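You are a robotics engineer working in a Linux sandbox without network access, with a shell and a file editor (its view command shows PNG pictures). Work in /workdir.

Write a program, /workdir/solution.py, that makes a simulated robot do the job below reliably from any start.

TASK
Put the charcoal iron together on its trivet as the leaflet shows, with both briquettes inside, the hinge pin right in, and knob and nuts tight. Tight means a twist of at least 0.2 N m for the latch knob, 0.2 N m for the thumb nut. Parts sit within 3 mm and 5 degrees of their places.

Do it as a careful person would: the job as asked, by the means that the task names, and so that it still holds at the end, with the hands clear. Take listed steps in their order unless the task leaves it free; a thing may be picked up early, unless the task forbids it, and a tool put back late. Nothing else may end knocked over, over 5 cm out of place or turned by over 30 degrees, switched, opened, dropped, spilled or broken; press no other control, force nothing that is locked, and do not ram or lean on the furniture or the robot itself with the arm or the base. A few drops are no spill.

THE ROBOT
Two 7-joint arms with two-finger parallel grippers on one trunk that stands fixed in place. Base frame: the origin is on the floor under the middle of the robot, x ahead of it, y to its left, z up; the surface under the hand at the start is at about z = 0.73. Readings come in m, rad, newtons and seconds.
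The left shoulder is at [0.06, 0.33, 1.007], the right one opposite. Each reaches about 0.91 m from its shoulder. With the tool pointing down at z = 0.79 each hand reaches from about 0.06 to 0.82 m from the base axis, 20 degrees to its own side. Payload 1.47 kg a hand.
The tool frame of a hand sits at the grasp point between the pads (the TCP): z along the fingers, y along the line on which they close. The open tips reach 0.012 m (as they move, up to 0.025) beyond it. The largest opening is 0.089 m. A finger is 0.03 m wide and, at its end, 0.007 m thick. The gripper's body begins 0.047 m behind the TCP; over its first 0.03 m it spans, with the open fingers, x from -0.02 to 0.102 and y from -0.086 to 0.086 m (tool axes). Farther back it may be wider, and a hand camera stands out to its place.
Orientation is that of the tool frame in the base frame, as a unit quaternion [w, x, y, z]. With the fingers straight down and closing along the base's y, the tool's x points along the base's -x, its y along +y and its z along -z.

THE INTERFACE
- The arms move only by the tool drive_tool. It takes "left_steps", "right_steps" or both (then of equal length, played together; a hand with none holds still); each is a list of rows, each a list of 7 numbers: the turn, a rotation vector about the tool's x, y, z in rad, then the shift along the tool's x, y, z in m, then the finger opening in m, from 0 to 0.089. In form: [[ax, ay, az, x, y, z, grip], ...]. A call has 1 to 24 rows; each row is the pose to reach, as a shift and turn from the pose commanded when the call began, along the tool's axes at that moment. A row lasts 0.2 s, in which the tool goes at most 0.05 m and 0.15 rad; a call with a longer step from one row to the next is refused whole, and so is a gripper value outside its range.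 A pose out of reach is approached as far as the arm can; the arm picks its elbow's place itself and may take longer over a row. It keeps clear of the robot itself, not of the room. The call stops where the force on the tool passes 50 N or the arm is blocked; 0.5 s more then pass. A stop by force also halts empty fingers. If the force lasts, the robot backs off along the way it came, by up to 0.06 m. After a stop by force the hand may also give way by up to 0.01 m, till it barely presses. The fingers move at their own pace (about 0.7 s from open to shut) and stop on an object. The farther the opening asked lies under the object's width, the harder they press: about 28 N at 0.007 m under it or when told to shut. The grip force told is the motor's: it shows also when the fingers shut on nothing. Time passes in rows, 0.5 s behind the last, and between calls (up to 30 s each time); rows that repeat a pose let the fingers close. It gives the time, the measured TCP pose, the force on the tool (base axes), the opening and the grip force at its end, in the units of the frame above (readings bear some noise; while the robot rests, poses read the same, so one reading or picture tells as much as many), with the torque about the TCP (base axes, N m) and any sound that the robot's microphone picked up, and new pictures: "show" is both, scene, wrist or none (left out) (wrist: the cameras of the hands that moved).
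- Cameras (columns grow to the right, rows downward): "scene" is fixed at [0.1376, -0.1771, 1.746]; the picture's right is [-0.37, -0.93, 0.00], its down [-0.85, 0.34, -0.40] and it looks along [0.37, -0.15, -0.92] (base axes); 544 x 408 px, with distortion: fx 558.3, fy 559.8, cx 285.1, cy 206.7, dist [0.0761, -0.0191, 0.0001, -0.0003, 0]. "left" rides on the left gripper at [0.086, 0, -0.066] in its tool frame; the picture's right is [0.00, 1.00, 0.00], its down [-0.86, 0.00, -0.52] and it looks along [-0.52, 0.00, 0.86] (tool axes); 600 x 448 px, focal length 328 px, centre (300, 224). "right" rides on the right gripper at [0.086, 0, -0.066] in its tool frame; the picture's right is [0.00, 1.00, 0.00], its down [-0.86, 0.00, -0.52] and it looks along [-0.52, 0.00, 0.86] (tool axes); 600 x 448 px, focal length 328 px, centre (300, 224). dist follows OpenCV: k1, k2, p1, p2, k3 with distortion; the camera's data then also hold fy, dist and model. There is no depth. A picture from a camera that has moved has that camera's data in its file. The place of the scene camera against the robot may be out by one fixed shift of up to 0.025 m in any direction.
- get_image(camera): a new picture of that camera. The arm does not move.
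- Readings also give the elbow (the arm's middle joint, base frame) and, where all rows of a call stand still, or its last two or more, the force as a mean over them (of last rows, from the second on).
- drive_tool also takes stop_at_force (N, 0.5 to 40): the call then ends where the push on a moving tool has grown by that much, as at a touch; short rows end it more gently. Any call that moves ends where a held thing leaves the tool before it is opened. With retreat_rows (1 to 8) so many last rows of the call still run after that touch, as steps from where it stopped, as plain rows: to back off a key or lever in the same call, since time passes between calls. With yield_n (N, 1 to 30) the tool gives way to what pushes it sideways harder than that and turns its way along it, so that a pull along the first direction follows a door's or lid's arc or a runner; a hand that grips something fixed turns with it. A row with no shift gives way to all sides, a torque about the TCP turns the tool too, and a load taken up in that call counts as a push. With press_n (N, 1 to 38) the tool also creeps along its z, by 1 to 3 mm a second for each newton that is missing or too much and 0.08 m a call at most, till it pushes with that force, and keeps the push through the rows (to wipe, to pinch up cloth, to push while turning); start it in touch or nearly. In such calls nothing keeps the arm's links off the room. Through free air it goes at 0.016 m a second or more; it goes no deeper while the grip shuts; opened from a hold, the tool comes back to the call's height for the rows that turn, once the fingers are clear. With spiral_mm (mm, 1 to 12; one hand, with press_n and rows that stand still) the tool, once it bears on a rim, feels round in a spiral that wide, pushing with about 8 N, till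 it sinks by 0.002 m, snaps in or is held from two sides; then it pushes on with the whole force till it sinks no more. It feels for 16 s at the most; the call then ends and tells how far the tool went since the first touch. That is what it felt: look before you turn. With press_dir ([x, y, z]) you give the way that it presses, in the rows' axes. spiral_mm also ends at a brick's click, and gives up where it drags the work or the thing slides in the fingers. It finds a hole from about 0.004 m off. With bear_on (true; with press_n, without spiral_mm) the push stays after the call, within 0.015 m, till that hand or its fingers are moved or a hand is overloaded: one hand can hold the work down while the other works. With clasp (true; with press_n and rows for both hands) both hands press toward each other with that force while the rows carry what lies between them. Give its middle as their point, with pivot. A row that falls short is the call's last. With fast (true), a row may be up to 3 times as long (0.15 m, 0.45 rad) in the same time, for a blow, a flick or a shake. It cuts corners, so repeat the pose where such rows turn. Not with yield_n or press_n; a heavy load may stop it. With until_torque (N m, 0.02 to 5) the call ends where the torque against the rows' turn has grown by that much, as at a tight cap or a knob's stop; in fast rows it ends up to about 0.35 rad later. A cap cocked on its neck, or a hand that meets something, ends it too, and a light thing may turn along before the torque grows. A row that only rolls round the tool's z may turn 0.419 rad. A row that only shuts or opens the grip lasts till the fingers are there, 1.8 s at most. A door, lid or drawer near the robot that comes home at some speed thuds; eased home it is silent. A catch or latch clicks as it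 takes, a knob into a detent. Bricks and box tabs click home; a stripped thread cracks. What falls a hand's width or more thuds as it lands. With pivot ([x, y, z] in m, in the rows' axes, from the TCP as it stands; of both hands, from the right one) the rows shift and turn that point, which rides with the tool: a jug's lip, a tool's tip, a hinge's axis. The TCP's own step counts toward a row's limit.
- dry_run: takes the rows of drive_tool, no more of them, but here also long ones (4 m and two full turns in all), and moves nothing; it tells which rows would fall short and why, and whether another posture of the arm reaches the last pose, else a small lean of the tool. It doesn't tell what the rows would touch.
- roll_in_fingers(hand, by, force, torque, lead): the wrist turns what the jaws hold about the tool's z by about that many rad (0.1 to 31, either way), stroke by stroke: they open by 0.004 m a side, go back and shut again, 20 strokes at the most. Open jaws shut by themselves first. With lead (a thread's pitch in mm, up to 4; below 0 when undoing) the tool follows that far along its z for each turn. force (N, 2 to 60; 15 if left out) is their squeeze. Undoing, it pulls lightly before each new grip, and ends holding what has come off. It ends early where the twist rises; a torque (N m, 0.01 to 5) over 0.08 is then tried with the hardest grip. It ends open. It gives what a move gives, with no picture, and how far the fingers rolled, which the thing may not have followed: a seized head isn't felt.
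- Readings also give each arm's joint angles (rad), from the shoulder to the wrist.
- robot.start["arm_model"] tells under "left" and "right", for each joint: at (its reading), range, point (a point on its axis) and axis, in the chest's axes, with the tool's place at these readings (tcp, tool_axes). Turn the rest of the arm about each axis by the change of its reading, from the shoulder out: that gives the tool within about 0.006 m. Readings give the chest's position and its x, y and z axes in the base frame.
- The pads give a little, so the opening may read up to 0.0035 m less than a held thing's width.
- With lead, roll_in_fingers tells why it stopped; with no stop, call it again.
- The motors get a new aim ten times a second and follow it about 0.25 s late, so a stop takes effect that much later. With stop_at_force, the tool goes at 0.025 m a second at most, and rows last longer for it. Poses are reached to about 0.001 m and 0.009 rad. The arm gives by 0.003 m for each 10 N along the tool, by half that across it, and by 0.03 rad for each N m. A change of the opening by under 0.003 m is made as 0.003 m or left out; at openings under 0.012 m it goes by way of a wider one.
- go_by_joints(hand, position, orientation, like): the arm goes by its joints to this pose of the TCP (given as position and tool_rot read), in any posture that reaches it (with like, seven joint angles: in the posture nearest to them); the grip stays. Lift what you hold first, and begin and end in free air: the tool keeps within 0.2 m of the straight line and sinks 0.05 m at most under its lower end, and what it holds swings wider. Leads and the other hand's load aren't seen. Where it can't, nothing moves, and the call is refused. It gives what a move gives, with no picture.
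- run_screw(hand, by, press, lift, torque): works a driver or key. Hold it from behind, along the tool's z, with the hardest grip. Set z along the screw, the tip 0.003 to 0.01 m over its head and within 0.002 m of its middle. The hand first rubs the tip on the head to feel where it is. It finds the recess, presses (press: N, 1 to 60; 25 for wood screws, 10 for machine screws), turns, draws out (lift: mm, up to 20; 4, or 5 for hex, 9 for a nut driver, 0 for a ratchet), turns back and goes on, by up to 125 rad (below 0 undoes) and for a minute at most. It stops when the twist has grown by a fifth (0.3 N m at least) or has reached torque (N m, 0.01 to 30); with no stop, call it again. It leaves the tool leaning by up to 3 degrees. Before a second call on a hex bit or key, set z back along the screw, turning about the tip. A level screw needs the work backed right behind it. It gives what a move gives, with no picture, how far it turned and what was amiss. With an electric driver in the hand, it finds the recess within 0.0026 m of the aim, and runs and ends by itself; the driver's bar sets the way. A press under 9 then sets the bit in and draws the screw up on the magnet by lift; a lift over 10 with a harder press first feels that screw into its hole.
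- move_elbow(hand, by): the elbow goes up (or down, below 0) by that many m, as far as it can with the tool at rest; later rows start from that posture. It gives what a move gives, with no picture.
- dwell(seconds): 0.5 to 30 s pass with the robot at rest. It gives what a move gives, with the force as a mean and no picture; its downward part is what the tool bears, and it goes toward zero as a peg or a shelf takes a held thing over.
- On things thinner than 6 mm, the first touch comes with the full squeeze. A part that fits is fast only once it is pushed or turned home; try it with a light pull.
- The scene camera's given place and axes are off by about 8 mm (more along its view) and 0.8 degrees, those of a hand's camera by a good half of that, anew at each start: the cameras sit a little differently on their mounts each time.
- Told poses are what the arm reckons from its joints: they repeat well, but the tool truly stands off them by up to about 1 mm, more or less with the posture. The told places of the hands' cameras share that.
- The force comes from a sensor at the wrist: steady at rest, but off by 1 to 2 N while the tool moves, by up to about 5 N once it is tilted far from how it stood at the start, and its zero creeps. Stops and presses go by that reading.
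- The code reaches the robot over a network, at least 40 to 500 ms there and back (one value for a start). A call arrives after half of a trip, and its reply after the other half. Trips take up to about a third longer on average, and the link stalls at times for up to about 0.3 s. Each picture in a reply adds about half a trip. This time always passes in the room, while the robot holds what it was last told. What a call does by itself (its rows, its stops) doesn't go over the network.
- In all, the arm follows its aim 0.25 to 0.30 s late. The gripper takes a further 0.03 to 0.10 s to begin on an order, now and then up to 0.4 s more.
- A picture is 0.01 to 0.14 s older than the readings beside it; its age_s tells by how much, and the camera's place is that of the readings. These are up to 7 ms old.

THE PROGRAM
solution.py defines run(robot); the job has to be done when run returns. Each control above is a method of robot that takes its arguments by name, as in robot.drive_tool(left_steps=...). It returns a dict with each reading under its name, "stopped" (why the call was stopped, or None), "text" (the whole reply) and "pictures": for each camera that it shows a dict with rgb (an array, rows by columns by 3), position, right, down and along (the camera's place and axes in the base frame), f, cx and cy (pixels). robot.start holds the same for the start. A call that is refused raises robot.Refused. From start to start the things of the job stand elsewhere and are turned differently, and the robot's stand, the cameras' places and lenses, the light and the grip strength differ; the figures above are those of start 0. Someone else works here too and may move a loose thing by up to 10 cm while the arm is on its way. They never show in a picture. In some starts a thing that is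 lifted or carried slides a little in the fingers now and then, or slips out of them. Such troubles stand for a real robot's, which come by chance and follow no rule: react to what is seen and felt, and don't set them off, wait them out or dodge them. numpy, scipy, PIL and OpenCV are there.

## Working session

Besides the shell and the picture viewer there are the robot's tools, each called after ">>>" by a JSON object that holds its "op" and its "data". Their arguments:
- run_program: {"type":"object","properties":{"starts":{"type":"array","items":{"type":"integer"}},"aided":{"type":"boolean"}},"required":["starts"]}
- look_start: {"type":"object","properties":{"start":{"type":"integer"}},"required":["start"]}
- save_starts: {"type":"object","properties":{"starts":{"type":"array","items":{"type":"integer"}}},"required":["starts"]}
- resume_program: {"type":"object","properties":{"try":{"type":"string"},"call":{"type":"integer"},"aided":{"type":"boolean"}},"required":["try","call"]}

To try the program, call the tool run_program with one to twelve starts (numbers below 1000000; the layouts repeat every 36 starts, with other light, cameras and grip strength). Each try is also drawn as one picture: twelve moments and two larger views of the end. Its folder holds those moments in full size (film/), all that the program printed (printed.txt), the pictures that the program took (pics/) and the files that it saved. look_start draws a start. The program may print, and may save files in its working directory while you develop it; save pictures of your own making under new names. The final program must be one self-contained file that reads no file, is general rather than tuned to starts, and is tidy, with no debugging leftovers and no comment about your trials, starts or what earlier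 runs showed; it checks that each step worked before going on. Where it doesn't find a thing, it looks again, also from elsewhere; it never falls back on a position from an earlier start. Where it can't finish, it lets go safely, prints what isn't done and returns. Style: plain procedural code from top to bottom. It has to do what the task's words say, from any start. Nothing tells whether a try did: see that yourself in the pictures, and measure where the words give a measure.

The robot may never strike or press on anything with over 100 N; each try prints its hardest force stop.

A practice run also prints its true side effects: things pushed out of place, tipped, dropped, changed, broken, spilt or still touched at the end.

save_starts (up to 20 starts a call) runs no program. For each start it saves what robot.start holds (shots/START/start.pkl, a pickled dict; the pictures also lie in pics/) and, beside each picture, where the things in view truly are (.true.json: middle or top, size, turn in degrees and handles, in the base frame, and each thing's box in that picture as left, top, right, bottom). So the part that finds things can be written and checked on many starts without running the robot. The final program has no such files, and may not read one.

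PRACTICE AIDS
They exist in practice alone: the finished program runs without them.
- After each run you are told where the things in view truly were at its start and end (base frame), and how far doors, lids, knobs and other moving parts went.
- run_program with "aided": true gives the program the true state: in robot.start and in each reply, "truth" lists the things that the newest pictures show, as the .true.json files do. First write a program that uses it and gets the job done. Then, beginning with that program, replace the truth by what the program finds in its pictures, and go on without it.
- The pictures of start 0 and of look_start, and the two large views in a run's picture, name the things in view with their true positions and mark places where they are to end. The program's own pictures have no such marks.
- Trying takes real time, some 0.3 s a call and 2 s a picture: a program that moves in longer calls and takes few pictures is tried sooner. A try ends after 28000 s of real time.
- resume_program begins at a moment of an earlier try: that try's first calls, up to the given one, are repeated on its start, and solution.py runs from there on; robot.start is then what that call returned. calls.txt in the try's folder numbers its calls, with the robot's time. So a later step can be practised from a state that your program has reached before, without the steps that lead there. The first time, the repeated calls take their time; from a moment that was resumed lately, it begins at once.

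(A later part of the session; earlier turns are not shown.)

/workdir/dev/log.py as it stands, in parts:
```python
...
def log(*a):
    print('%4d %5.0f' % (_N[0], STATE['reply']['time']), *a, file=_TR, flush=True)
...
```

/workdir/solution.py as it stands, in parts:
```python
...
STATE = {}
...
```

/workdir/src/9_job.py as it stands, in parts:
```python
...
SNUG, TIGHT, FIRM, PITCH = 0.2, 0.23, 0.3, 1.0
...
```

```bash
cd /workdir && ls && wc -l src/*.py
```

```text
dev
pics
runs
shots
solution.py
src
start0
tmp
tools
  135 src/1_geometry.py
   81 src/2_shapes.py
  203 src/3_vision.py
   82 src/4_search.py
  150 src/5_motion.py
  231 src/6_finding.py
  256 src/7_paths.py
  332 src/8_grips.py
  262 src/9_job.py
 1732 total
```

```bash
cd /workdir && cat dev/log.py && cat tools/build.py && cat src/9_job.py
```

```text
# ---- dev hook
import pickle, sys, time, traceback, copy, os
np.set_printoptions(suppress=True, linewidth=200, precision=1)
_TR, _MV, _V, _N = open('trace.txt', 'w'), open('moves.txt', 'w'), [], [0]
_NAMES = {'charcoal iron body': 'body', 'iron lid': 'lid', 'fire grate': 'grate', 'charcoal briquette': 'briquette', 'wooden handle': 'handle', 'hinge pin': 'pin', 'latch knob': 'knob', 'thumb nut': 'nut', 'handle pillar': 'pillar'}
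_MID = dict(body=(87.5, 0, 44.5), lid=(87.5, 0, 53), grate=(0, 0, 24), briquette=(0, 0, 18), handle=(0, 0, 13), pin=(14.5, 0, 0), knob=(0, 0, 15.5), nut=(0, 0, 7), pillar=(0, 0, 28))
_T = {}
def log(*a):
    print('%4d %5.0f' % (_N[0], STATE['reply']['time']), *a, file=_TR, flush=True)
def _ps(P):
    return '%s y%.1f t%.1f' % (P[:3, 3], heading(P[:3, 0]), tilt_of(P))
def _ts(P):
    return '%s y%.1f t%.1f' % (P[:3, 3], yaw_of(P) % 360, 180 - tilt_of(P))
def _err(name, pose):
    c = apply(pose, _MID.get(name, (0, 0, 0)))
    ts = [t for t in _T.get('now') or [] if _NAMES.get(t['name']) == name]
    if not ts: return ''
    t = min(ts, key=lambda t: length(1000 * np.array(t['centre']) - c))
    return 'err %s dy%.1f truetilt %s' % (c - 1000 * np.array(t['centre']), wrap(heading(pose[:3, 0]) - t['yaw'] - dict(pin=90, knob=30).get(name, 0), KINDS[name][1]), t['tilt'])
_call = call
def call(name, **a):
    _N[0] += 1
    r = _call(name, **a)
    if r.get('truth'): _T['now'] = r['truth']
    f, st = sys._getframe(1), []
    while f and f.f_code.co_name != 'run':
        if f.f_code.co_name not in ('w', 'drive', 'carry_out'): st.append(f.f_code.co_name)
        f = f.f_back
    extra = [l for l in r['text'].split('\n') if not l.startswith(('time', 'left', 'right', 'chest', 'pictures', 'truth'))]
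    print(_N[0], '%.1f' % r['time'], '/'.join(st[::-1]), len(a.get('right_steps', ())), _ts(tool_pose()), 'F', force(), 'T', r['right_ft_torque'], 'w%.1f' % opening(), r['right_gripper_force'], 'el%.0f/%.0f' % (elbow_swing(), 1000 * r['right_elbow'][1] - max(STATE['side'], -999)), 'j' + ','.join('%.0f' % v for v in np.degrees(r['right_joint angles'])), '|'.join(extra)[:200], file=_MV, flush=True)
    if name == 'go_by_joints': log('RESTORED', np.degrees(r['right_joint angles']))
    if 'leant' in r['text']: log('LEANT', '|'.join(extra)[:100])
    if name == 'move_elbow': log('ELBOW now %.0f' % elbow_swing())
    if r['stopped'] and 'stop_at_force' not in a and 'until_torque' not in a: log('STOPPED', r['stopped'], '/'.join(st[::-1]))
    if 'right' in (r.get('pictures') or {}):
        p = r['pictures']['right']
        _V.append(dict(call=_N[0], stack=st[::-1], tool=tool_pose(), width=opening(), hold=STATE.get('hold'), held=STATE['held'] and STATE['held']['name'], mount=STATE['mount'], truth=r.get('truth'),
                       pic={k: v for k, v in p.items() if k != 'rgb'}, things=copy.deepcopy(STATE['things'])))
    return r
_track = track
def track(aim, anchored):
    e = inverse(aim) @ tool_pose()
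    if not STATE['reply']['stopped'] and (length(e[:3, 3]) > 4 or length(turn_of(e)) > 2.5): log('ASTRAY', e[:3, 3], turn_of(e), np.degrees(STATE['reply']['right_joint angles']))
    _track(aim, anchored)
def _wrap(name, before=None, after=None):
    if name not in globals(): return
    f = globals()[name]
    def w(*a, **k):
        b = before and before(*a, **k)
        if b: log(name, b)
        try: r = f(*a, **k)
        except Setback as e:
            if not getattr(e, 'told', 0): log(name, 'SETBACK', e); e.told = 1
            raise
        s = after and after(r, *a, **k)
        if s: log(name, '->', s)
        return r
    globals()[name] = w
def _snap(step):
    pickle.dump(_V, open('views.pkl', 'wb'))
    k = next(i for i, s in enumerate(STEPS) if s is step)
    pickle.dump(dict(state={a: b for a, b in STATE.items() if a not in ('robot', 'reply', 'first views')}, call=_N[0], step=k), open('state%d.pkl' % k, 'wb'))
    return '==== %d %s' % (k, step['name'])
def _lean(h): return '%s lean %.1f side %.1f' % (h[:3, 3], -np.degrees(np.arctan2(h[0, 2], -h[2, 2])), np.degrees(h[1, 2]))
_wrap('carry_out', _snap)
_wrap('take_stock', None, lambda r, v: 'table %.1f side %.0f clar %.2f mount %s %s\n' % (STATE['table'], STATE['side'], STATE['clarity'], (inverse(GIVEN_MOUNT) @ STATE['mount'])[:3, 3], turn_of(inverse(GIVEN_MOUNT) @ STATE['mount'])) + '\n'.join('      %s %s %.2f' % (t['name'], _ps(t['pose']), t.get('score', 0)) for t in STATE['things']))
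_wrap('plan_grip', None, lambda r, t, *tr, **k: (tr and '%s tool %s w%d hold %s' % (t['name'], _ts(r['tool']), r['wide'], _lean(r['hold']))) if r else 'NONE')
_wrap('in_the_way', None, lambda r, t: 'of %s: %s' % (t['name'], [o['name'] for o in r]))
_wrap('plan_shove', None, lambda r, t, tr: '%s tool %s by %s' % (t['name'], _ts(r['tool']), r['shove']) if r else 'NONE')
_wrap('sight', None, lambda r, t, v: '%s s%.2f %s' % (_ps(t['pose']), support(t['name'], t['pose'], block_views(v[-1:])), _err(t['name'], t['pose'])))
_wrap('reconsider', None, lambda r, t, v: t.get('upset') and '%s s%.2f %s' % (_ps(t['pose']), support(t['name'], t['pose'], block_views(v)), _err(t['name'], t['pose'])))
_wrap('pick_up', None, lambda r, t, p: 'w%.1f hold %s' % (opening(), _lean(STATE['hold'])))
_wrap('measure_hold', None, lambda r, v: '%s s%.2f %s' % (_lean(STATE['hold']), support(STATE['held']['name'], STATE['hold'], [dict(u, tool=np.eye(4), blockers=()) for u in v]), _err(STATE['held']['name'], tool_pose() @ STATE['hold'])))
_wrap('sight_iron', None, lambda r, n, v: '%s %s s%.2f %s' % (n, _ps(thing_named(n)['pose']), r, _err(n, thing_named(n)['pose'])))
def _w0(*a, **k): _T['w0'] = _N[0], a[0][:3, 3]
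_wrap('work_in', _w0, lambda r, *a, **k: 'short %.1f calls %d moved %s' % (r, _N[0] - _T['w0'][0], tool_pose()[:3, 3] - _T['w0'][1]))
_wrap('lower', None, lambda r, *a, **k: '%.1f' % r)
_wrap('feel', None, lambda r, *a, **k: r and '%.1f F %s' % (r, force()))
_wrap('let_go', lambda *a, **k: 'F %s T %s' % (force(), twist()))
def _s0(): _T['was'] = [t for t in STATE['things'] if t.get('lost')]; return 'for ' + ' '.join(n for n in GRIPS if lacking(n))
_wrap('search', _s0, lambda r: ' '.join('%s %s s%.2f %s' % (t['name'], _ps(t['pose']), t['score'], _err(t['name'], t['pose'])) for t in _T['was'] if not t['lost']) + ' lacking: ' + ' '.join(n for n in GRIPS if lacking(n)))
_wrap('set_down', lambda *a: 'start')
_wrap('confirm', None, lambda r, s, p: '%.1f' % r)
_wrap('turn_home', None, lambda r, s, t0, ts: ts and 'yaw %.0f rest %.2f: %s' % (yaw_of(tool_pose()) % 360, t0, ' '.join('%.2f' % t for t in ts)))
_wrap('screw_on', None, lambda r, s: 'strokes done, short %.1f' % STATE['short'])
_wrap('withdraw', None, lambda r: STATE['robot'].start.get('truth') and take_view() and 'FINAL ' + ' '.join(_err(t['name'], t['pose']).replace('err', t['name']) for t in STATE['things'] if t.get('placed')))
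import fcntl
cv2.setNumThreads(1)
def _locked(name):
    f = globals()[name]
    def w(*a, **k):
        if _T.get('lock'): return f(*a, **k)
        _T['lock'] = True
        with open('/tmp/heavy%d.lock' % (os.getpid() % 3), 'w') as h:
            fcntl.flock(h, fcntl.LOCK_EX)
            try: return f(*a, **k)
            finally: _T['lock'] = False
    globals()[name] = w
for _n in ('find_body', 'take_stock', 'find_anywhere'): _locked(_n)
_run = run
def run(robot):
    try:
        if 'RESUME' in globals():
            d = pickle.load(open(RESUME, 'rb'))
            STATE.update(d['state'], robot=robot, reply=robot.start); _N[0] = d['call']
            STATE['aim'] = tool_pose()
            globals()['begin'] = globals()['survey'] = lambda *a: None
            _all = list(STEPS)
            _co = globals()['carry_out']
            globals()['carry_out'] = lambda s: True if [i for i, t in enumerate(STEPS) if t is s][0] < d['step'] or [i for i, t in enumerate(STEPS) if t is s][0] >= globals().get('UPTO', 99) else _co(s)
        _run(robot)
    except Exception:
        log(traceback.format_exc()); print(traceback.format_exc()[-600:])
    pickle.dump(_V, open('views.pkl', 'wb'))
    log('END cpu %.0f' % time.process_time())
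import sys, glob
fs = sorted(glob.glob('/workdir/src/*.py')) + ['/workdir/dev/' + f + '.py' for f in sys.argv[1:]]
open('/workdir/solution.py', 'w').write(''.join(open(f).read() for f in fs))
compile(open('/workdir/solution.py').read(), 'solution.py', 'exec')


# ------------------------------------------------------------------ putting parts in their places

SNUG, TIGHT, FIRM, PITCH = 0.2, 0.23, 0.3, 1.0


def seat_of(step):
    return thing_named(step['base'])['pose'] @ step['seat']


def yaw_for(step):
    return heading(thing_named(step['base'])['pose'][:3, 0]) + step['yaw']


def tool_at(step, rise=0.0):
    """The tool pose at which the held part stands that far over its place."""
    wanted = pointing_down((0, 0, 0), yaw_for(step)) @ STATE['hold']
    return moved(z=rise) @ spun_like(step['name'], seat_of(step), wanted) @ inverse(STATE['hold'])


def sight_iron(name, views):
    """Fit the body or the lid afresh, with whatever else stands in the pictures' way."""
    thing = thing_named(name)
    others = [(SHAPES[other['name']], other['pose']) for other in known() if other.get('placed') and other is not thing]
    views = [dict(view, blockers=view['blockers'] + others) for view in views]
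    near, far = (fit(name, thing['pose'], views, (doubt, doubt, 0.4, 0.01, 0.01, 0.5 * doubt)) for doubt in (1.5, 6))
    pose = far if support(name, far, views) > 1.2 * support(name, near, views) + 0.05 else near
    score = support(name, pose, views)
    if score > 0.15 * STATE['clarity']:
        change = pose @ inverse(thing['pose'])
        for other in known():
            if other.get('placed') or other['name'] in ('body', 'trivet'):
                other['pose'] = change @ other['pose']
    return score


def hover(step, start):
    """Bring the held part to where its way in starts, measuring the iron and the hold on the way.

    A heavy part goes straight there at first, rather than hang half over the rim.
    """
    sides = () if 'weight' in GRIPS[step['name']] and not STATE['setbacks'] else (55, -55)
    for _ in range(3):
        views = []
        for pose in sorted((aloft(aloft(start()) @ moved(y=side)) for side in sides), key=lambda pose: length((pose - STATE['aim'])[:2, 3])):
            travel(pose)
            views.append(take_view())
        if views:
            measure_hold(views)
            sight_iron(step['base'], views)
        travel(moved(z=10) @ start())
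        views.append(take_view())
        sight_iron(step['base'], views)
        change, STATE['free force'] = measure_hold(views[-1:]), force()
        if not ready_to_place(step['name'], STATE['hold']):
            raise Setback('it has slid in the fingers')
        if change < 2:
            return


def work_in(start, goal, limit, row, pitch, tries, slack=0.8):
    """Feel the held part along a line; returns how far short it stays.

    Wherever it catches, a spiral of offsets is tried round a middle that gives way to what pushes from the side.
    """
    way, whole = unit(goal[:3, 3] - start[:3, 3]), length(goal[:3, 3] - start[:3, 3])
    across = unit(np.cross(way, (0.3, 0.5, 0.8)))
    centre, best, count = np.zeros(3), 0.0, 0
    while count < tries:
        offset = centre + pitch * np.sqrt(count) * (np.cos(2.4 * count) * across + np.sin(2.4 * count) * np.cross(way, across))
        move(moved(*offset + max(best - 2.5, 0) * way) @ start, anchored=count > 0)
        stopped = move(moved(*offset) @ goal, step=row, anchored=True, stop_at_force=limit)
        gone = (tool_pose()[:3, 3] - start[:3, 3]) @ way
        if not stopped or gone > whole - slack:
            return 0.0
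        if gone > best + 2:
            centre, count = offset, 0
        best, count = max(best, gone), count + 1
        shift((max(best - 2.5, 0) - gone) * way, rest=0, anchored=True)
        push = np.cross(way, np.cross(force() - STATE['free force'], way))
        if length(push) > 1:
            centre = centre + min(0.3 * length(push), 0.8) * unit(push)
    return whole - best


def find_hole(step, depth):
    """Get the held part over the end of its stud or rod and that far down it."""
    hover(step, lambda: tool_at(step, step['entry']))
    if work_in(tool_at(step, step['entry'] + 3), tool_at(step, step['entry'] - depth), 1.2, 0.4, 0.5, 22):
        raise Setback("its hole wasn't found")


def lower(step, limit, row, pitch):
    """Let the held part down from where it is; returns how far over its place it stays."""
    goal = moved(z=tool_at(step, -5)[2, 3] - STATE['aim'][2, 3]) @ STATE['aim']
    work_in(STATE['aim'], goal, limit, row, pitch, 9, slack=6.8)
    feel(moved(z=goal[2, 3] - STATE['aim'][2, 3]) @ STATE['aim'], min(limit, 3), 0.8)
    return tool_pose()[2, 3] - tool_at(step)[2, 3]


def lay_inside(step):
    hover(step, lambda: tool_at(step, step['entry']))
    move(tool_at(step, step['entry']))
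    if abs(lower(step, 3, 2, 0.3)) > 4:
        raise Setback("it doesn't come down on its place")
    let_go(step['release'], 10)


def close_lid(step):
    find_hole(step, 5)
    if abs(lower(step, 2.5, 0.8, 0.3)) > 2.5:
        raise Setback("it doesn't come down on its place")
    let_go(step['release'], 10)


def slip_on(step):
    """Slide a part down its rod; if it binds on the way, let it go and press it down with the finger tips."""
    find_hole(step, 5)
    part, high = STATE['held'], lower(step, 7, 2.5, 0.55)
    let_go(step['release'], 10)
    if high > 2:
        top = apply(seat_of(step), (0, 0, SHAPES[step['name']]['points'][:, 2].max()))
        touch = pointing_down(top + finger_reach(13) * UP, yaw_of(STATE['aim']))
        shift((touch[2, 3] + high + 8 - STATE['aim'][2, 3]) * UP, step=15)
        STATE['width'] = 13
        move(moved(z=high + 8) @ touch, rest=2)
        for _ in range(3):
            high = feel(moved(z=-4) @ touch, 8, 2) - 4
            shift(15 * UP)
            if high < 2:
                break
        part['pose'] = moved(z=high) @ seat_of(step)
    if abs(high) > 3.5:
        raise Setback("it doesn't come down on its place")


def push_pin(step):
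    """Start the pin through the lugs, then push it home by its head with the edge of one finger."""
    def drawn_back(distance):
        return moved(*-distance * along) @ tool_at(step)

    along, width = seat_of(step)[:3, 0], GRIPS['pin']['width'] + 6
    hover(step, lambda: drawn_back(54))
    front = 16 - STATE['hold'][0, 3]
    if work_in(drawn_back(52), drawn_back(27 + front), 2.5, 0.8, 0.6, 14) > 8:
        move(drawn_back(56), step=3)
        raise Setback("it doesn't go into the lugs")
    pin, seat = STATE['held'], seat_of(step)
    pin['pose'], STATE['held'] = tool_pose() @ STATE['hold'], None
    set_grip(width)
    home = seat @ pointing_down((-18 - 15.7, width / 2 + 4.6, finger_reach(width) - 5), 180)
    behind = moved(*((pin['pose'] - seat)[:3, 3] @ along - 5) * along) @ home
    shift((behind - STATE['aim'])[:3, 3] @ along * along, step=8)
    move(behind)
    for limit in (2.5, 4.0, 8.0, 8.0, 12.0):
        feel(moved(*6 * along) @ home, limit, 0.7)
        out = (home - tool_pose())[:3, 3] @ along
        if out < 1 and limit > 3 or out < 2 and limit > 4:
            break
    shift(-8 * along)
    pin['pose'] = moved(*-out * along) @ seat
    if not -4.5 < out < 2.5:
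        raise Impasse("the pin doesn't go home")


def tight(twists):
    """Whether the twists read show that it is firm, or else tight and turned on till the fingers slip."""
    return max(twists, default=0) > (TIGHT if len(twists) > 20 else FIRM)


def turn_home(step, rest_twist, twists):
    """Turn the gripped knob or nut to the end of a stroke; once it is snug, go by small steps and note the twist at each."""
    def left():
        return wrap(yaw_of(STATE['aim']) - yaw_for(step)) + step['stroke']

    poses = rolls(STATE['aim'], left())
    if drive(poses + poses[-1:], anchored=True, until_torque=SNUG):
        while left() > -10 and not tight(twists):
            drive([STATE['aim'] @ turned(z=3)] * 3, anchored=True)
            twists.append(twist() - rest_twist)


def screw_on(step):
    """Start a knob or nut on its thread, then run it down and tighten it in strokes."""
    find_hole(step, 4.2)
    rest_twist, twists = twist(), []
    feel(moved(z=-6) @ STATE['aim'], 3, 0.4)
    axis, rise = (tool_pose() @ STATE['hold'])[:2, 3], tool_pose()[2, 3] - tool_at(step)[2, 3]
    STATE['held']['pose'], STATE['held'] = seat_of(step), None
    shift(-0.8 * UP, anchored=True)
    for turns in np.arange(0, 10, step['stroke'] / 360):
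        before = tool_pose()
        turn_home(step, rest_twist, twists)
        if tight(twists):
            let_go(step['release'], 10)
            STATE['short'] = rise - turns * PITCH
            if rise - turns * PITCH > 3:
                raise Impasse(f"the {step['name']} binds before it is down")
            return
        swing = turned(z=yaw_of(tool_pose()) - yaw_of(before))[:2, :2]
        axis += 0.3 * (np.linalg.solve(np.eye(2) - swing, tool_pose()[:2, 3] - swing @ before[:2, 3]) - axis)
        grip = pointing_down((*axis, seat_of(step)[2, 3] + 3 + finger_reach(opening())), yaw_of(STATE['aim']) + step['stroke'])
        poses = [STATE['aim']] + rolls(STATE['aim'], -step['stroke']) + [grip]
        drive(poses, [step['release']] * len(poses))
        rest_twist = twist()
        drive([STATE['aim'], moved(z=-0.6) @ STATE['aim']], [0, 0], anchored=True)
        if opening() < 0.8 * GRIPS[step['name']]['width']:
            break
    let_go(step['release'], 10)
    raise Setback("it doesn't come tight")


STEPS = [
    dict(name='grate', way=lay_inside, base='body', seat=moved(80.4, 0, 12), yaw=180, entry=64, release=16),
    *[dict(name='briquette', way=lay_inside, base='body', seat=moved(x, 0, 23), yaw=210, entry=52, release=39) for x in (32, 114)],
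    dict(name='lid', way=close_lid, base='body', seat=moved(0, 0, 66), yaw=0, entry=16, release=28),
    dict(name='pin', way=push_pin, base='body', seat=moved(HINGE_X, -22.5, HINGE_Z) @ turned(z=90), yaw=270),
    dict(name='knob', way=screw_on, base='body', seat=moved(STUD_X, 0, 77), yaw=210, entry=11.5, release=36, stroke=60),
    *[dict(name='pillar', way=slip_on, base='lid', seat=moved(x, 0, LID_TOP), yaw=270, entry=94.5, release=30) for x in ROD_XS],
    dict(name='handle', way=slip_on, base='lid', seat=moved(75, 0, 67), yaw=180, entry=38.5, release=40),
    *[dict(name='nut', way=screw_on, base='lid', seat=moved(x, 0, 93), yaw=330, entry=12.5, release=38, stroke=120) for x in ROD_XS],
]


def carry_out(step):
    for setbacks in range(12):
        STATE['setbacks'] = setbacks
        try:
            fetch(step['name'])
            part = STATE['held']
            step['way'](step)
            part.update(placed=True, pose=spun_like(step['name'], seat_of(step), part['pose']))
            return True
        except Setback as setback:
            print(f"{step['name']}: {setback}")
    return False


def withdraw():
    """Put down what the hand still holds and lift the hand clear."""
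    for _ in range(4):
        try:
            if STATE['held']:
                set_down()
            travel(aloft(moved(z=max(STATE['table'] + 280 - STATE['aim'][2, 3], 0)) @ STATE['aim']))
            return
        except Setback as setback:
            print(f'withdrawing the hand: {setback}')


def run(robot):
    begin(robot)
    left = list(STEPS)
    try:
        survey()
        while left and carry_out(left[0]):
            left.pop(0)
    except (Setback, Impasse) as trouble:
        print(trouble)
    withdraw()
    print('not done: ' + ', '.join(step['name'] for step in left) if left else 'done')
```

```bash
cd /workdir && python3 - <<'E'
import re
p='src/9_job.py'; s=open(p).read()
s=s.replace("            STATE['short'] = rise - turns * PITCH\n","")
open(p,'w').write(s)
p='dev/log.py'; s=open(p).read()
s=s.replace("lambda r, s: 'strokes done, short %.1f' % STATE['short'])","lambda r, s: 'strokes done')")
open(p,'w').write(s)
E
grep -n "short'" src/*.py dev/log.py; python3 tools/build.py log && wc solution.py; diff -r tmp/src_040 src
```

```text
 1848 11969 95137 solution.py
diff -r tmp/src_040/5_motion.py src/5_motion.py
63c63
<     error = inverse(aim) @ tool_pose()
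---
>     error, way = inverse(aim) @ tool_pose(), (aim - STATE['aim'])[:3, 3]
65c65,68
<     STATE['aim'] = between(aim, tool_pose(), 1.0 if STATE['reply']['stopped'] else 0.0 if anchored else 1.0 if adrift else 0.25)
---
>     if "on the row's line" in STATE['reply']['text']:
>         STATE['aim'] = between(STATE['aim'], aim, np.clip((tool_pose() - STATE['aim'])[:3, 3] @ way / (way @ way + 1e-6), 0, 1))
>     else:
>         STATE['aim'] = between(aim, tool_pose(), 1.0 if STATE['reply']['stopped'] else 0.0 if anchored else 1.0 if adrift else 0.25)
diff -r tmp/src_040/6_finding.py src/6_finding.py
227,228c227,228
<     for names, any_way in ((list(KINDS)[:5], False), (GRIPS, False), (GRIPS, True)):
<         adopt(finds(views, volumes, names, any_way), LIKELY if any_way else SURE)
---
>     for names, least in ((list(KINDS)[:5], SURE), (['lid', 'pin'], LIKELY), (GRIPS, SURE)):
>         adopt(finds(views, volumes, names, False), least)
229a230
>     adopt(finds(views, volumes, GRIPS, True), SURE)
diff -r tmp/src_040/7_paths.py src/7_paths.py
5c5
< OVERHANG, WRIST_ROOM, ELBOW_ROOM, MAP_CELL = 7.0, 66.0, 155.0, 5
---
> OVERHANG, WRIST_ROOM, HOUSING_ROOM, ELBOW_ROOM, MAP_CELL = 7.0, 66.0, 38.0, 155.0, 5
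22a23,30
> def elbow_of(tool, up):
>     """Where the elbow stands if it is lifted toward this direction, and the way in which it then stands out."""
>     reach = reach_of(tool)
>     along = np.clip((UPPER_ARM ** 2 - FOREARM ** 2 + reach @ reach) / (2 * length(reach)), -UPPER_ARM, UPPER_ARM)
>     lift = up - up @ unit(reach) * unit(reach)
>     return STATE['shoulder'] + along * unit(reach) + np.sqrt(UPPER_ARM ** 2 - along ** 2) * unit(lift), lift
> 
> 
24,25c32,36
<     """How far the hand and the forearm keep from the wall that stands beside the table."""
<     return min(apply(tool, hull['points'])[:, 1].min() + OVERHANG, apply(tool, WRIST)[1] - WRIST_ROOM) - STATE['side']
---
>     """How far the hand, the wrist and the motor housing beside it keep from the wall that stands next to the table."""
>     wrist, along = apply(tool, WRIST), tool[:3, 2]
>     bend = unit(np.cross(along, elbow_of(tool, UP)[0] - STATE['shoulder'] - reach_of(tool)))
>     housing = wrist[1] + WRIST_OFFSET * np.cross(bend, along)[1] - 60 * abs(bend[1])
>     return min(apply(tool, hull['points'])[:, 1].min() + OVERHANG, wrist[1] - WRIST_ROOM, housing - HOUSING_ROOM) - STATE['side']
30,33c41
<     reach = reach_of(tool)
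<     along = np.clip((UPPER_ARM ** 2 - FOREARM ** 2 + reach @ reach) / (2 * length(reach)), -UPPER_ARM, UPPER_ARM)
<     lift = np.cross(unit(reach), np.cross(unit(reach), tool[:3, 2]))
<     elbow = STATE['shoulder'] + along * unit(reach) + np.sqrt(UPPER_ARM ** 2 - along ** 2) * unit(lift)
---
>     elbow, lift = elbow_of(tool, -tool[:3, 2])
diff -r tmp/src_040/9_job.py src/9_job.py
55c55
<         change = measure_hold(views[-1:])
---
>         change, STATE['free force'] = measure_hold(views[-1:]), force()
63c63,66
<     """Feel the held part along a line, trying a spiral of offsets wherever it catches; returns how far short it stays."""
---
>     """Feel the held part along a line; returns how far short it stays.
> 
>     Wherever it catches, a spiral of offsets is tried round a middle that gives way to what pushes from the side.
>     """
69,70c72,73
<         move(moved(*offset + max(best - 2.5, 0) * way) @ start)
<         stopped = move(moved(*offset) @ goal, step=row, stop_at_force=limit)
---
>         move(moved(*offset + max(best - 2.5, 0) * way) @ start, anchored=count > 0)
>         stopped = move(moved(*offset) @ goal, step=row, anchored=True, stop_at_force=limit)
77c80,83
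<         shift((max(best - 2.5, 0) - gone) * way, rest=0)
---
>         shift((max(best - 2.5, 0) - gone) * way, rest=0, anchored=True)
>         push = np.cross(way, np.cross(force() - STATE['free force'], way))
>         if length(push) > 1:
>             centre = centre + min(0.3 * length(push), 0.8) * unit(push)
191d196
<             STATE['short'] = rise - turns * PITCH
```

>>> {"op": "run_program", "data": {"starts": [52,53,36,37], "aided": true}}

```text
start 52: the program ran to its end; ended at 1768 s after 834 calls; force stops 0; side effects: none; picture: runs/041_start52/film.png
truly, at the start (base frame, m): fire grate middle [0.43, -0.136, 0.754], turned -90.0 degrees; charcoal briquette middle [0.276, -0.067, 0.748], turned -66.0 degrees; charcoal briquette middle [0.262, -0.233, 0.748], turned -112.0 degrees; iron lid middle [0.555, -0.385, 0.783], turned -93.0 degrees; hinge pin middle [0.438, -0.62, 0.746], turned -90.0 degrees; handle pillar middle [0.533, -0.224, 0.758], turned -20.0 degrees; handle pillar middle [0.649, -0.459, 0.758], turned 22.0 degrees; wooden handle middle [0.281, -0.452, 0.743], turned 113.0 degrees; latch knob middle [0.363, -0.672, 0.741], turned -149.0 degrees; thumb nut middle [0.397, -0.556, 0.745], turned -172.0 degrees; thumb nut middle [0.5, -0.556, 0.737], turned 35.0 degrees; pressure screw middle [0.455, 0.015, 0.767], turned -90.0 degrees; wing nut middle [0.385, 0.045, 0.749], turned -90.0 degrees; spacer tube middle [0.53, 0.0, 0.764], turned -90.0 degrees; spacer tube middle [0.53, 0.05, 0.764], turned -90.0 degrees; thick washer middle [0.465, 0.085, 0.749], turned -90.0 degrees
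truly, at the end (base frame, m): fire grate middle [0.41, -0.335, 0.783], turned -90.0 degrees; charcoal briquette middle [0.409, -0.369, 0.788], turned -90.0 degrees; charcoal briquette middle [0.41, -0.286, 0.788], turned 149.0 degrees; iron lid middle [0.41, -0.343, 0.866], turned -90.0 degrees; handle pillar middle [0.41, -0.38, 0.852], turned 22.0 degrees; handle pillar middle [0.411, -0.28, 0.852], turned -1.0 degrees; wooden handle middle [0.41, -0.329, 0.893], turned 90.0 degrees; latch knob middle [0.409, -0.426, 0.839], turned -11.0 degrees; thumb nut middle [0.41, -0.38, 0.913], turned -92.0 degrees; thumb nut middle [0.411, -0.28, 0.913], turned 86.0 degrees; charcoal iron body middle [0.41, -0.343, 0.791], turned -90.0 degrees; lower roller middle [0.354, 0.376, 0.759], turned -180.0 degrees; upper roller middle [0.274, 0.39, 0.759], turned -180.0 degrees; wing nut middle [0.385, 0.13, 0.749], turned -90.0 degrees; thick washer middle [0.465, 0.145, 0.749], turned -90.0 degrees; coil spring middle [0.53, 0.15, 0.753], turned -90.0 degrees
knob: it slipped out of the fingers
pillar: it slipped out of the fingers
handle: it isn't where it was
done

start 53: the program ran to its end; ended at 1438 s after 725 calls; force stops 0; side effects: none; picture: runs/041_start53/film.png
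truly, at the start (base frame, m): fire grate middle [0.593, -0.001, 0.754], turned 165.0 degrees; charcoal briquette middle [0.439, 0.078, 0.748], turned 88.0 degrees; charcoal briquette middle [0.447, -0.134, 0.748], turned -128.0 degrees; iron lid middle [0.69, -0.192, 0.783], turned -90.0 degrees; hinge pin middle [0.588, -0.47, 0.746], turned -90.0 degrees; handle pillar middle [0.701, -0.394, 0.758], turned -96.0 degrees; handle pillar middle [0.673, -0.335, 0.758], turned 32.0 degrees; wooden handle middle [0.423, -0.366, 0.743], turned -101.0 degrees; latch knob middle [0.4, -0.522, 0.745], turned -121.0 degrees; thumb nut middle [0.567, -0.366, 0.745], turned -122.0 degrees; thumb nut middle [0.481, -0.311, 0.737], turned 9.0 degrees; charcoal iron body middle [0.56, -0.193, 0.791], turned -90.0 degrees; pressure screw middle [0.605, 0.165, 0.767], turned -90.0 degrees; wing nut middle [0.535, 0.195, 0.749], turned -90.0 degrees; crank middle [0.422, 0.23, 0.741], turned 0.0 degrees
truly, at the end (base frame, m): fire grate middle [0.56, -0.185, 0.783], turned -90.0 degrees; charcoal briquette middle [0.559, -0.219, 0.788], turned 30.0 degrees; charcoal briquette middle [0.559, -0.136, 0.788], turned -150.0 degrees; iron lid middle [0.559, -0.192, 0.866], turned -90.0 degrees; hinge pin middle [0.552, -0.094, 0.822], turned -90.0 degrees; handle pillar middle [0.559, -0.13, 0.852], turned -179.0 degrees; handle pillar middle [0.559, -0.23, 0.852], turned -23.0 degrees; wooden handle middle [0.559, -0.179, 0.893], turned 89.0 degrees; latch knob middle [0.559, -0.276, 0.839], turned 107.0 degrees; thumb nut middle [0.559, -0.23, 0.913], turned -42.0 degrees; thumb nut middle [0.559, -0.13, 0.913], turned 63.0 degrees; charcoal iron body middle [0.559, -0.192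, 0.791], turned -90.0 degrees; crank middle [0.422, 0.23, 0.741], turned 0.0 degrees; leaflet middle [0.9, -0.161, 0.863], turned -95.0 degrees; wing nut middle [0.535, 0.28, 0.749], turned -90.0 degrees; lower roller middle [0.504, 0.526, 0.759], turned -180.0 degrees
knob: it isn't where it was
done

start 36: the program ran to its end; ended at 1248 s after 712 calls; force stops 0; side effects: none; picture: runs/041_start36/film.png
truly, at the start (base frame, m): fire grate middle [0.538, -0.07, 0.754], turned 160.0 degrees; charcoal briquette middle [0.38, -0.081, 0.748], turned -132.0 degrees; charcoal briquette middle [0.334, -0.291, 0.748], turned 91.0 degrees; iron lid middle [0.591, -0.316, 0.783], turned 87.0 degrees; hinge pin middle [0.487, -0.57, 0.746], turned -90.0 degrees; handle pillar middle [0.383, -0.324, 0.758], turned 15.0 degrees; handle pillar middle [0.345, -0.422, 0.758], turned 32.0 degrees; wooden handle middle [0.314, -0.525, 0.743], turned 111.0 degrees; latch knob middle [0.579, -0.607, 0.745], turned -10.0 degrees; thumb nut middle [0.607, -0.468, 0.737], turned 101.0 degrees; thumb nut middle [0.625, -0.519, 0.737], turned 146.0 degrees; pressure screw middle [0.505, 0.065, 0.767], turned -90.0 degrees; spacer tube middle [0.58, 0.05, 0.764], turned -90.0 degrees; wing nut middle [0.435, 0.095, 0.749], turned -90.0 degrees; spacer tube middle [0.58, 0.1, 0.764], turned -90.0 degrees; thick washer middle [0.515, 0.135, 0.749], turned -90.0 degrees
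truly, at the end (base frame, m): fire grate middle [0.46, -0.286, 0.783], turned -90.0 degrees; charcoal briquette middle [0.458, -0.319, 0.788], turned 150.0 degrees; iron lid middle [0.46, -0.293, 0.866], turned -90.0 degrees; hinge pin middle [0.452, -0.194, 0.822], turned -90.0 degrees; handle pillar middle [0.46, -0.33, 0.852], turned -25.0 degrees; handle pillar middle [0.46, -0.23, 0.852], turned 45.0 degrees; wooden handle middle [0.461, -0.28, 0.893], turned 90.0 degrees; latch knob middle [0.459, -0.376, 0.839], turned -129.0 degrees; thumb nut middle [0.46, -0.23, 0.913], turned -127.0 degrees; thumb nut middle [0.46, -0.33, 0.913], turned -59.0 degrees; charcoal iron body middle [0.459, -0.293, 0.791], turned -90.0 degrees; upper roller middle [0.324, 0.44, 0.759], turned 180.0 degrees; lower roller middle [0.404, 0.425, 0.759], turned 180.0 degrees; wing nut middle [0.435, 0.18, 0.749], turned -90.0 degrees; thick washer middle [0.515, 0.195, 0.749], turned -90.0 degrees; crank middle [0.322, 0.13, 0.741], turned 0.0 degrees
handle: it slipped out of the fingers
handle: it slipped out of the fingers
done

start 37: the program ran to its end; ended at 1613 s after 930 calls; force stops 0; side effects: none; picture: runs/041_start37/film.png
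truly, at the start (base frame, m): fire grate middle [0.632, -0.018, 0.754], turned -88.0 degrees; charcoal briquette middle [0.366, 0.024, 0.748], turned -61.0 degrees; charcoal briquette middle [0.377, -0.105, 0.748], turned -122.0 degrees; iron lid middle [0.665, -0.227, 0.783], turned -95.0 degrees; hinge pin middle [0.538, -0.52, 0.746], turned -90.0 degrees; handle pillar middle [0.361, -0.348, 0.758], turned 164.0 degrees; handle pillar middle [0.362, -0.203, 0.758], turned -101.0 degrees; wooden handle middle [0.546, -0.582, 0.743], turned -2.0 degrees; latch knob middle [0.504, -0.434, 0.753], turned -62.0 degrees; thumb nut middle [0.63, -0.398, 0.737], turned 112.0 degrees; thumb nut middle [0.726, -0.408, 0.737], turned 62.0 degrees; pressure screw middle [0.555, 0.115, 0.767], turned -90.0 degrees; wing nut middle [0.485, 0.145, 0.749], turned -90.0 degrees; spacer tube middle [0.63, 0.1, 0.764], turned -90.0 degrees; charcoal iron body middle [0.51, -0.243, 0.791], turned -90.0 degrees; spacer tube middle [0.63, 0.15, 0.764], turned -90.0 degrees
truly, at the end (base frame, m): fire grate middle [0.511, -0.235, 0.783], turned -90.0 degrees; charcoal briquette middle [0.51, -0.269, 0.788], turned -30.0 degrees; charcoal briquette middle [0.51, -0.187, 0.788], turned 149.0 degrees; iron lid middle [0.51, -0.243, 0.866], turned -91.0 degrees; handle pillar middle [0.509, -0.28, 0.852], turned 167.0 degrees; handle pillar middle [0.511, -0.18, 0.852], turned -129.0 degrees; wooden handle middle [0.511, -0.23, 0.893], turned -91.0 degrees; latch knob middle [0.509, -0.326, 0.839], turned -71.0 degrees; thumb nut middle [0.511, -0.18, 0.913], turned 173.0 degrees; thumb nut middle [0.509, -0.28, 0.913], turned 13.0 degrees; charcoal iron body middle [0.51, -0.243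, 0.791], turned -91.0 degrees; upper roller middle [0.374, 0.49, 0.759], turned -180.0 degrees; wing nut middle [0.485, 0.23, 0.749], turned -90.0 degrees; crank middle [0.372, 0.18, 0.741], turned 0.0 degrees; thick washer middle [0.565, 0.245, 0.749], turned -90.0 degrees; leaflet middle [0.869, -0.137, 0.863], turned -91.0 degrees
briquette: it slipped out of the fingers
lid: it slipped out of the fingers
nut: it slipped out of the fingers
nut: its hole wasn't found
done
```

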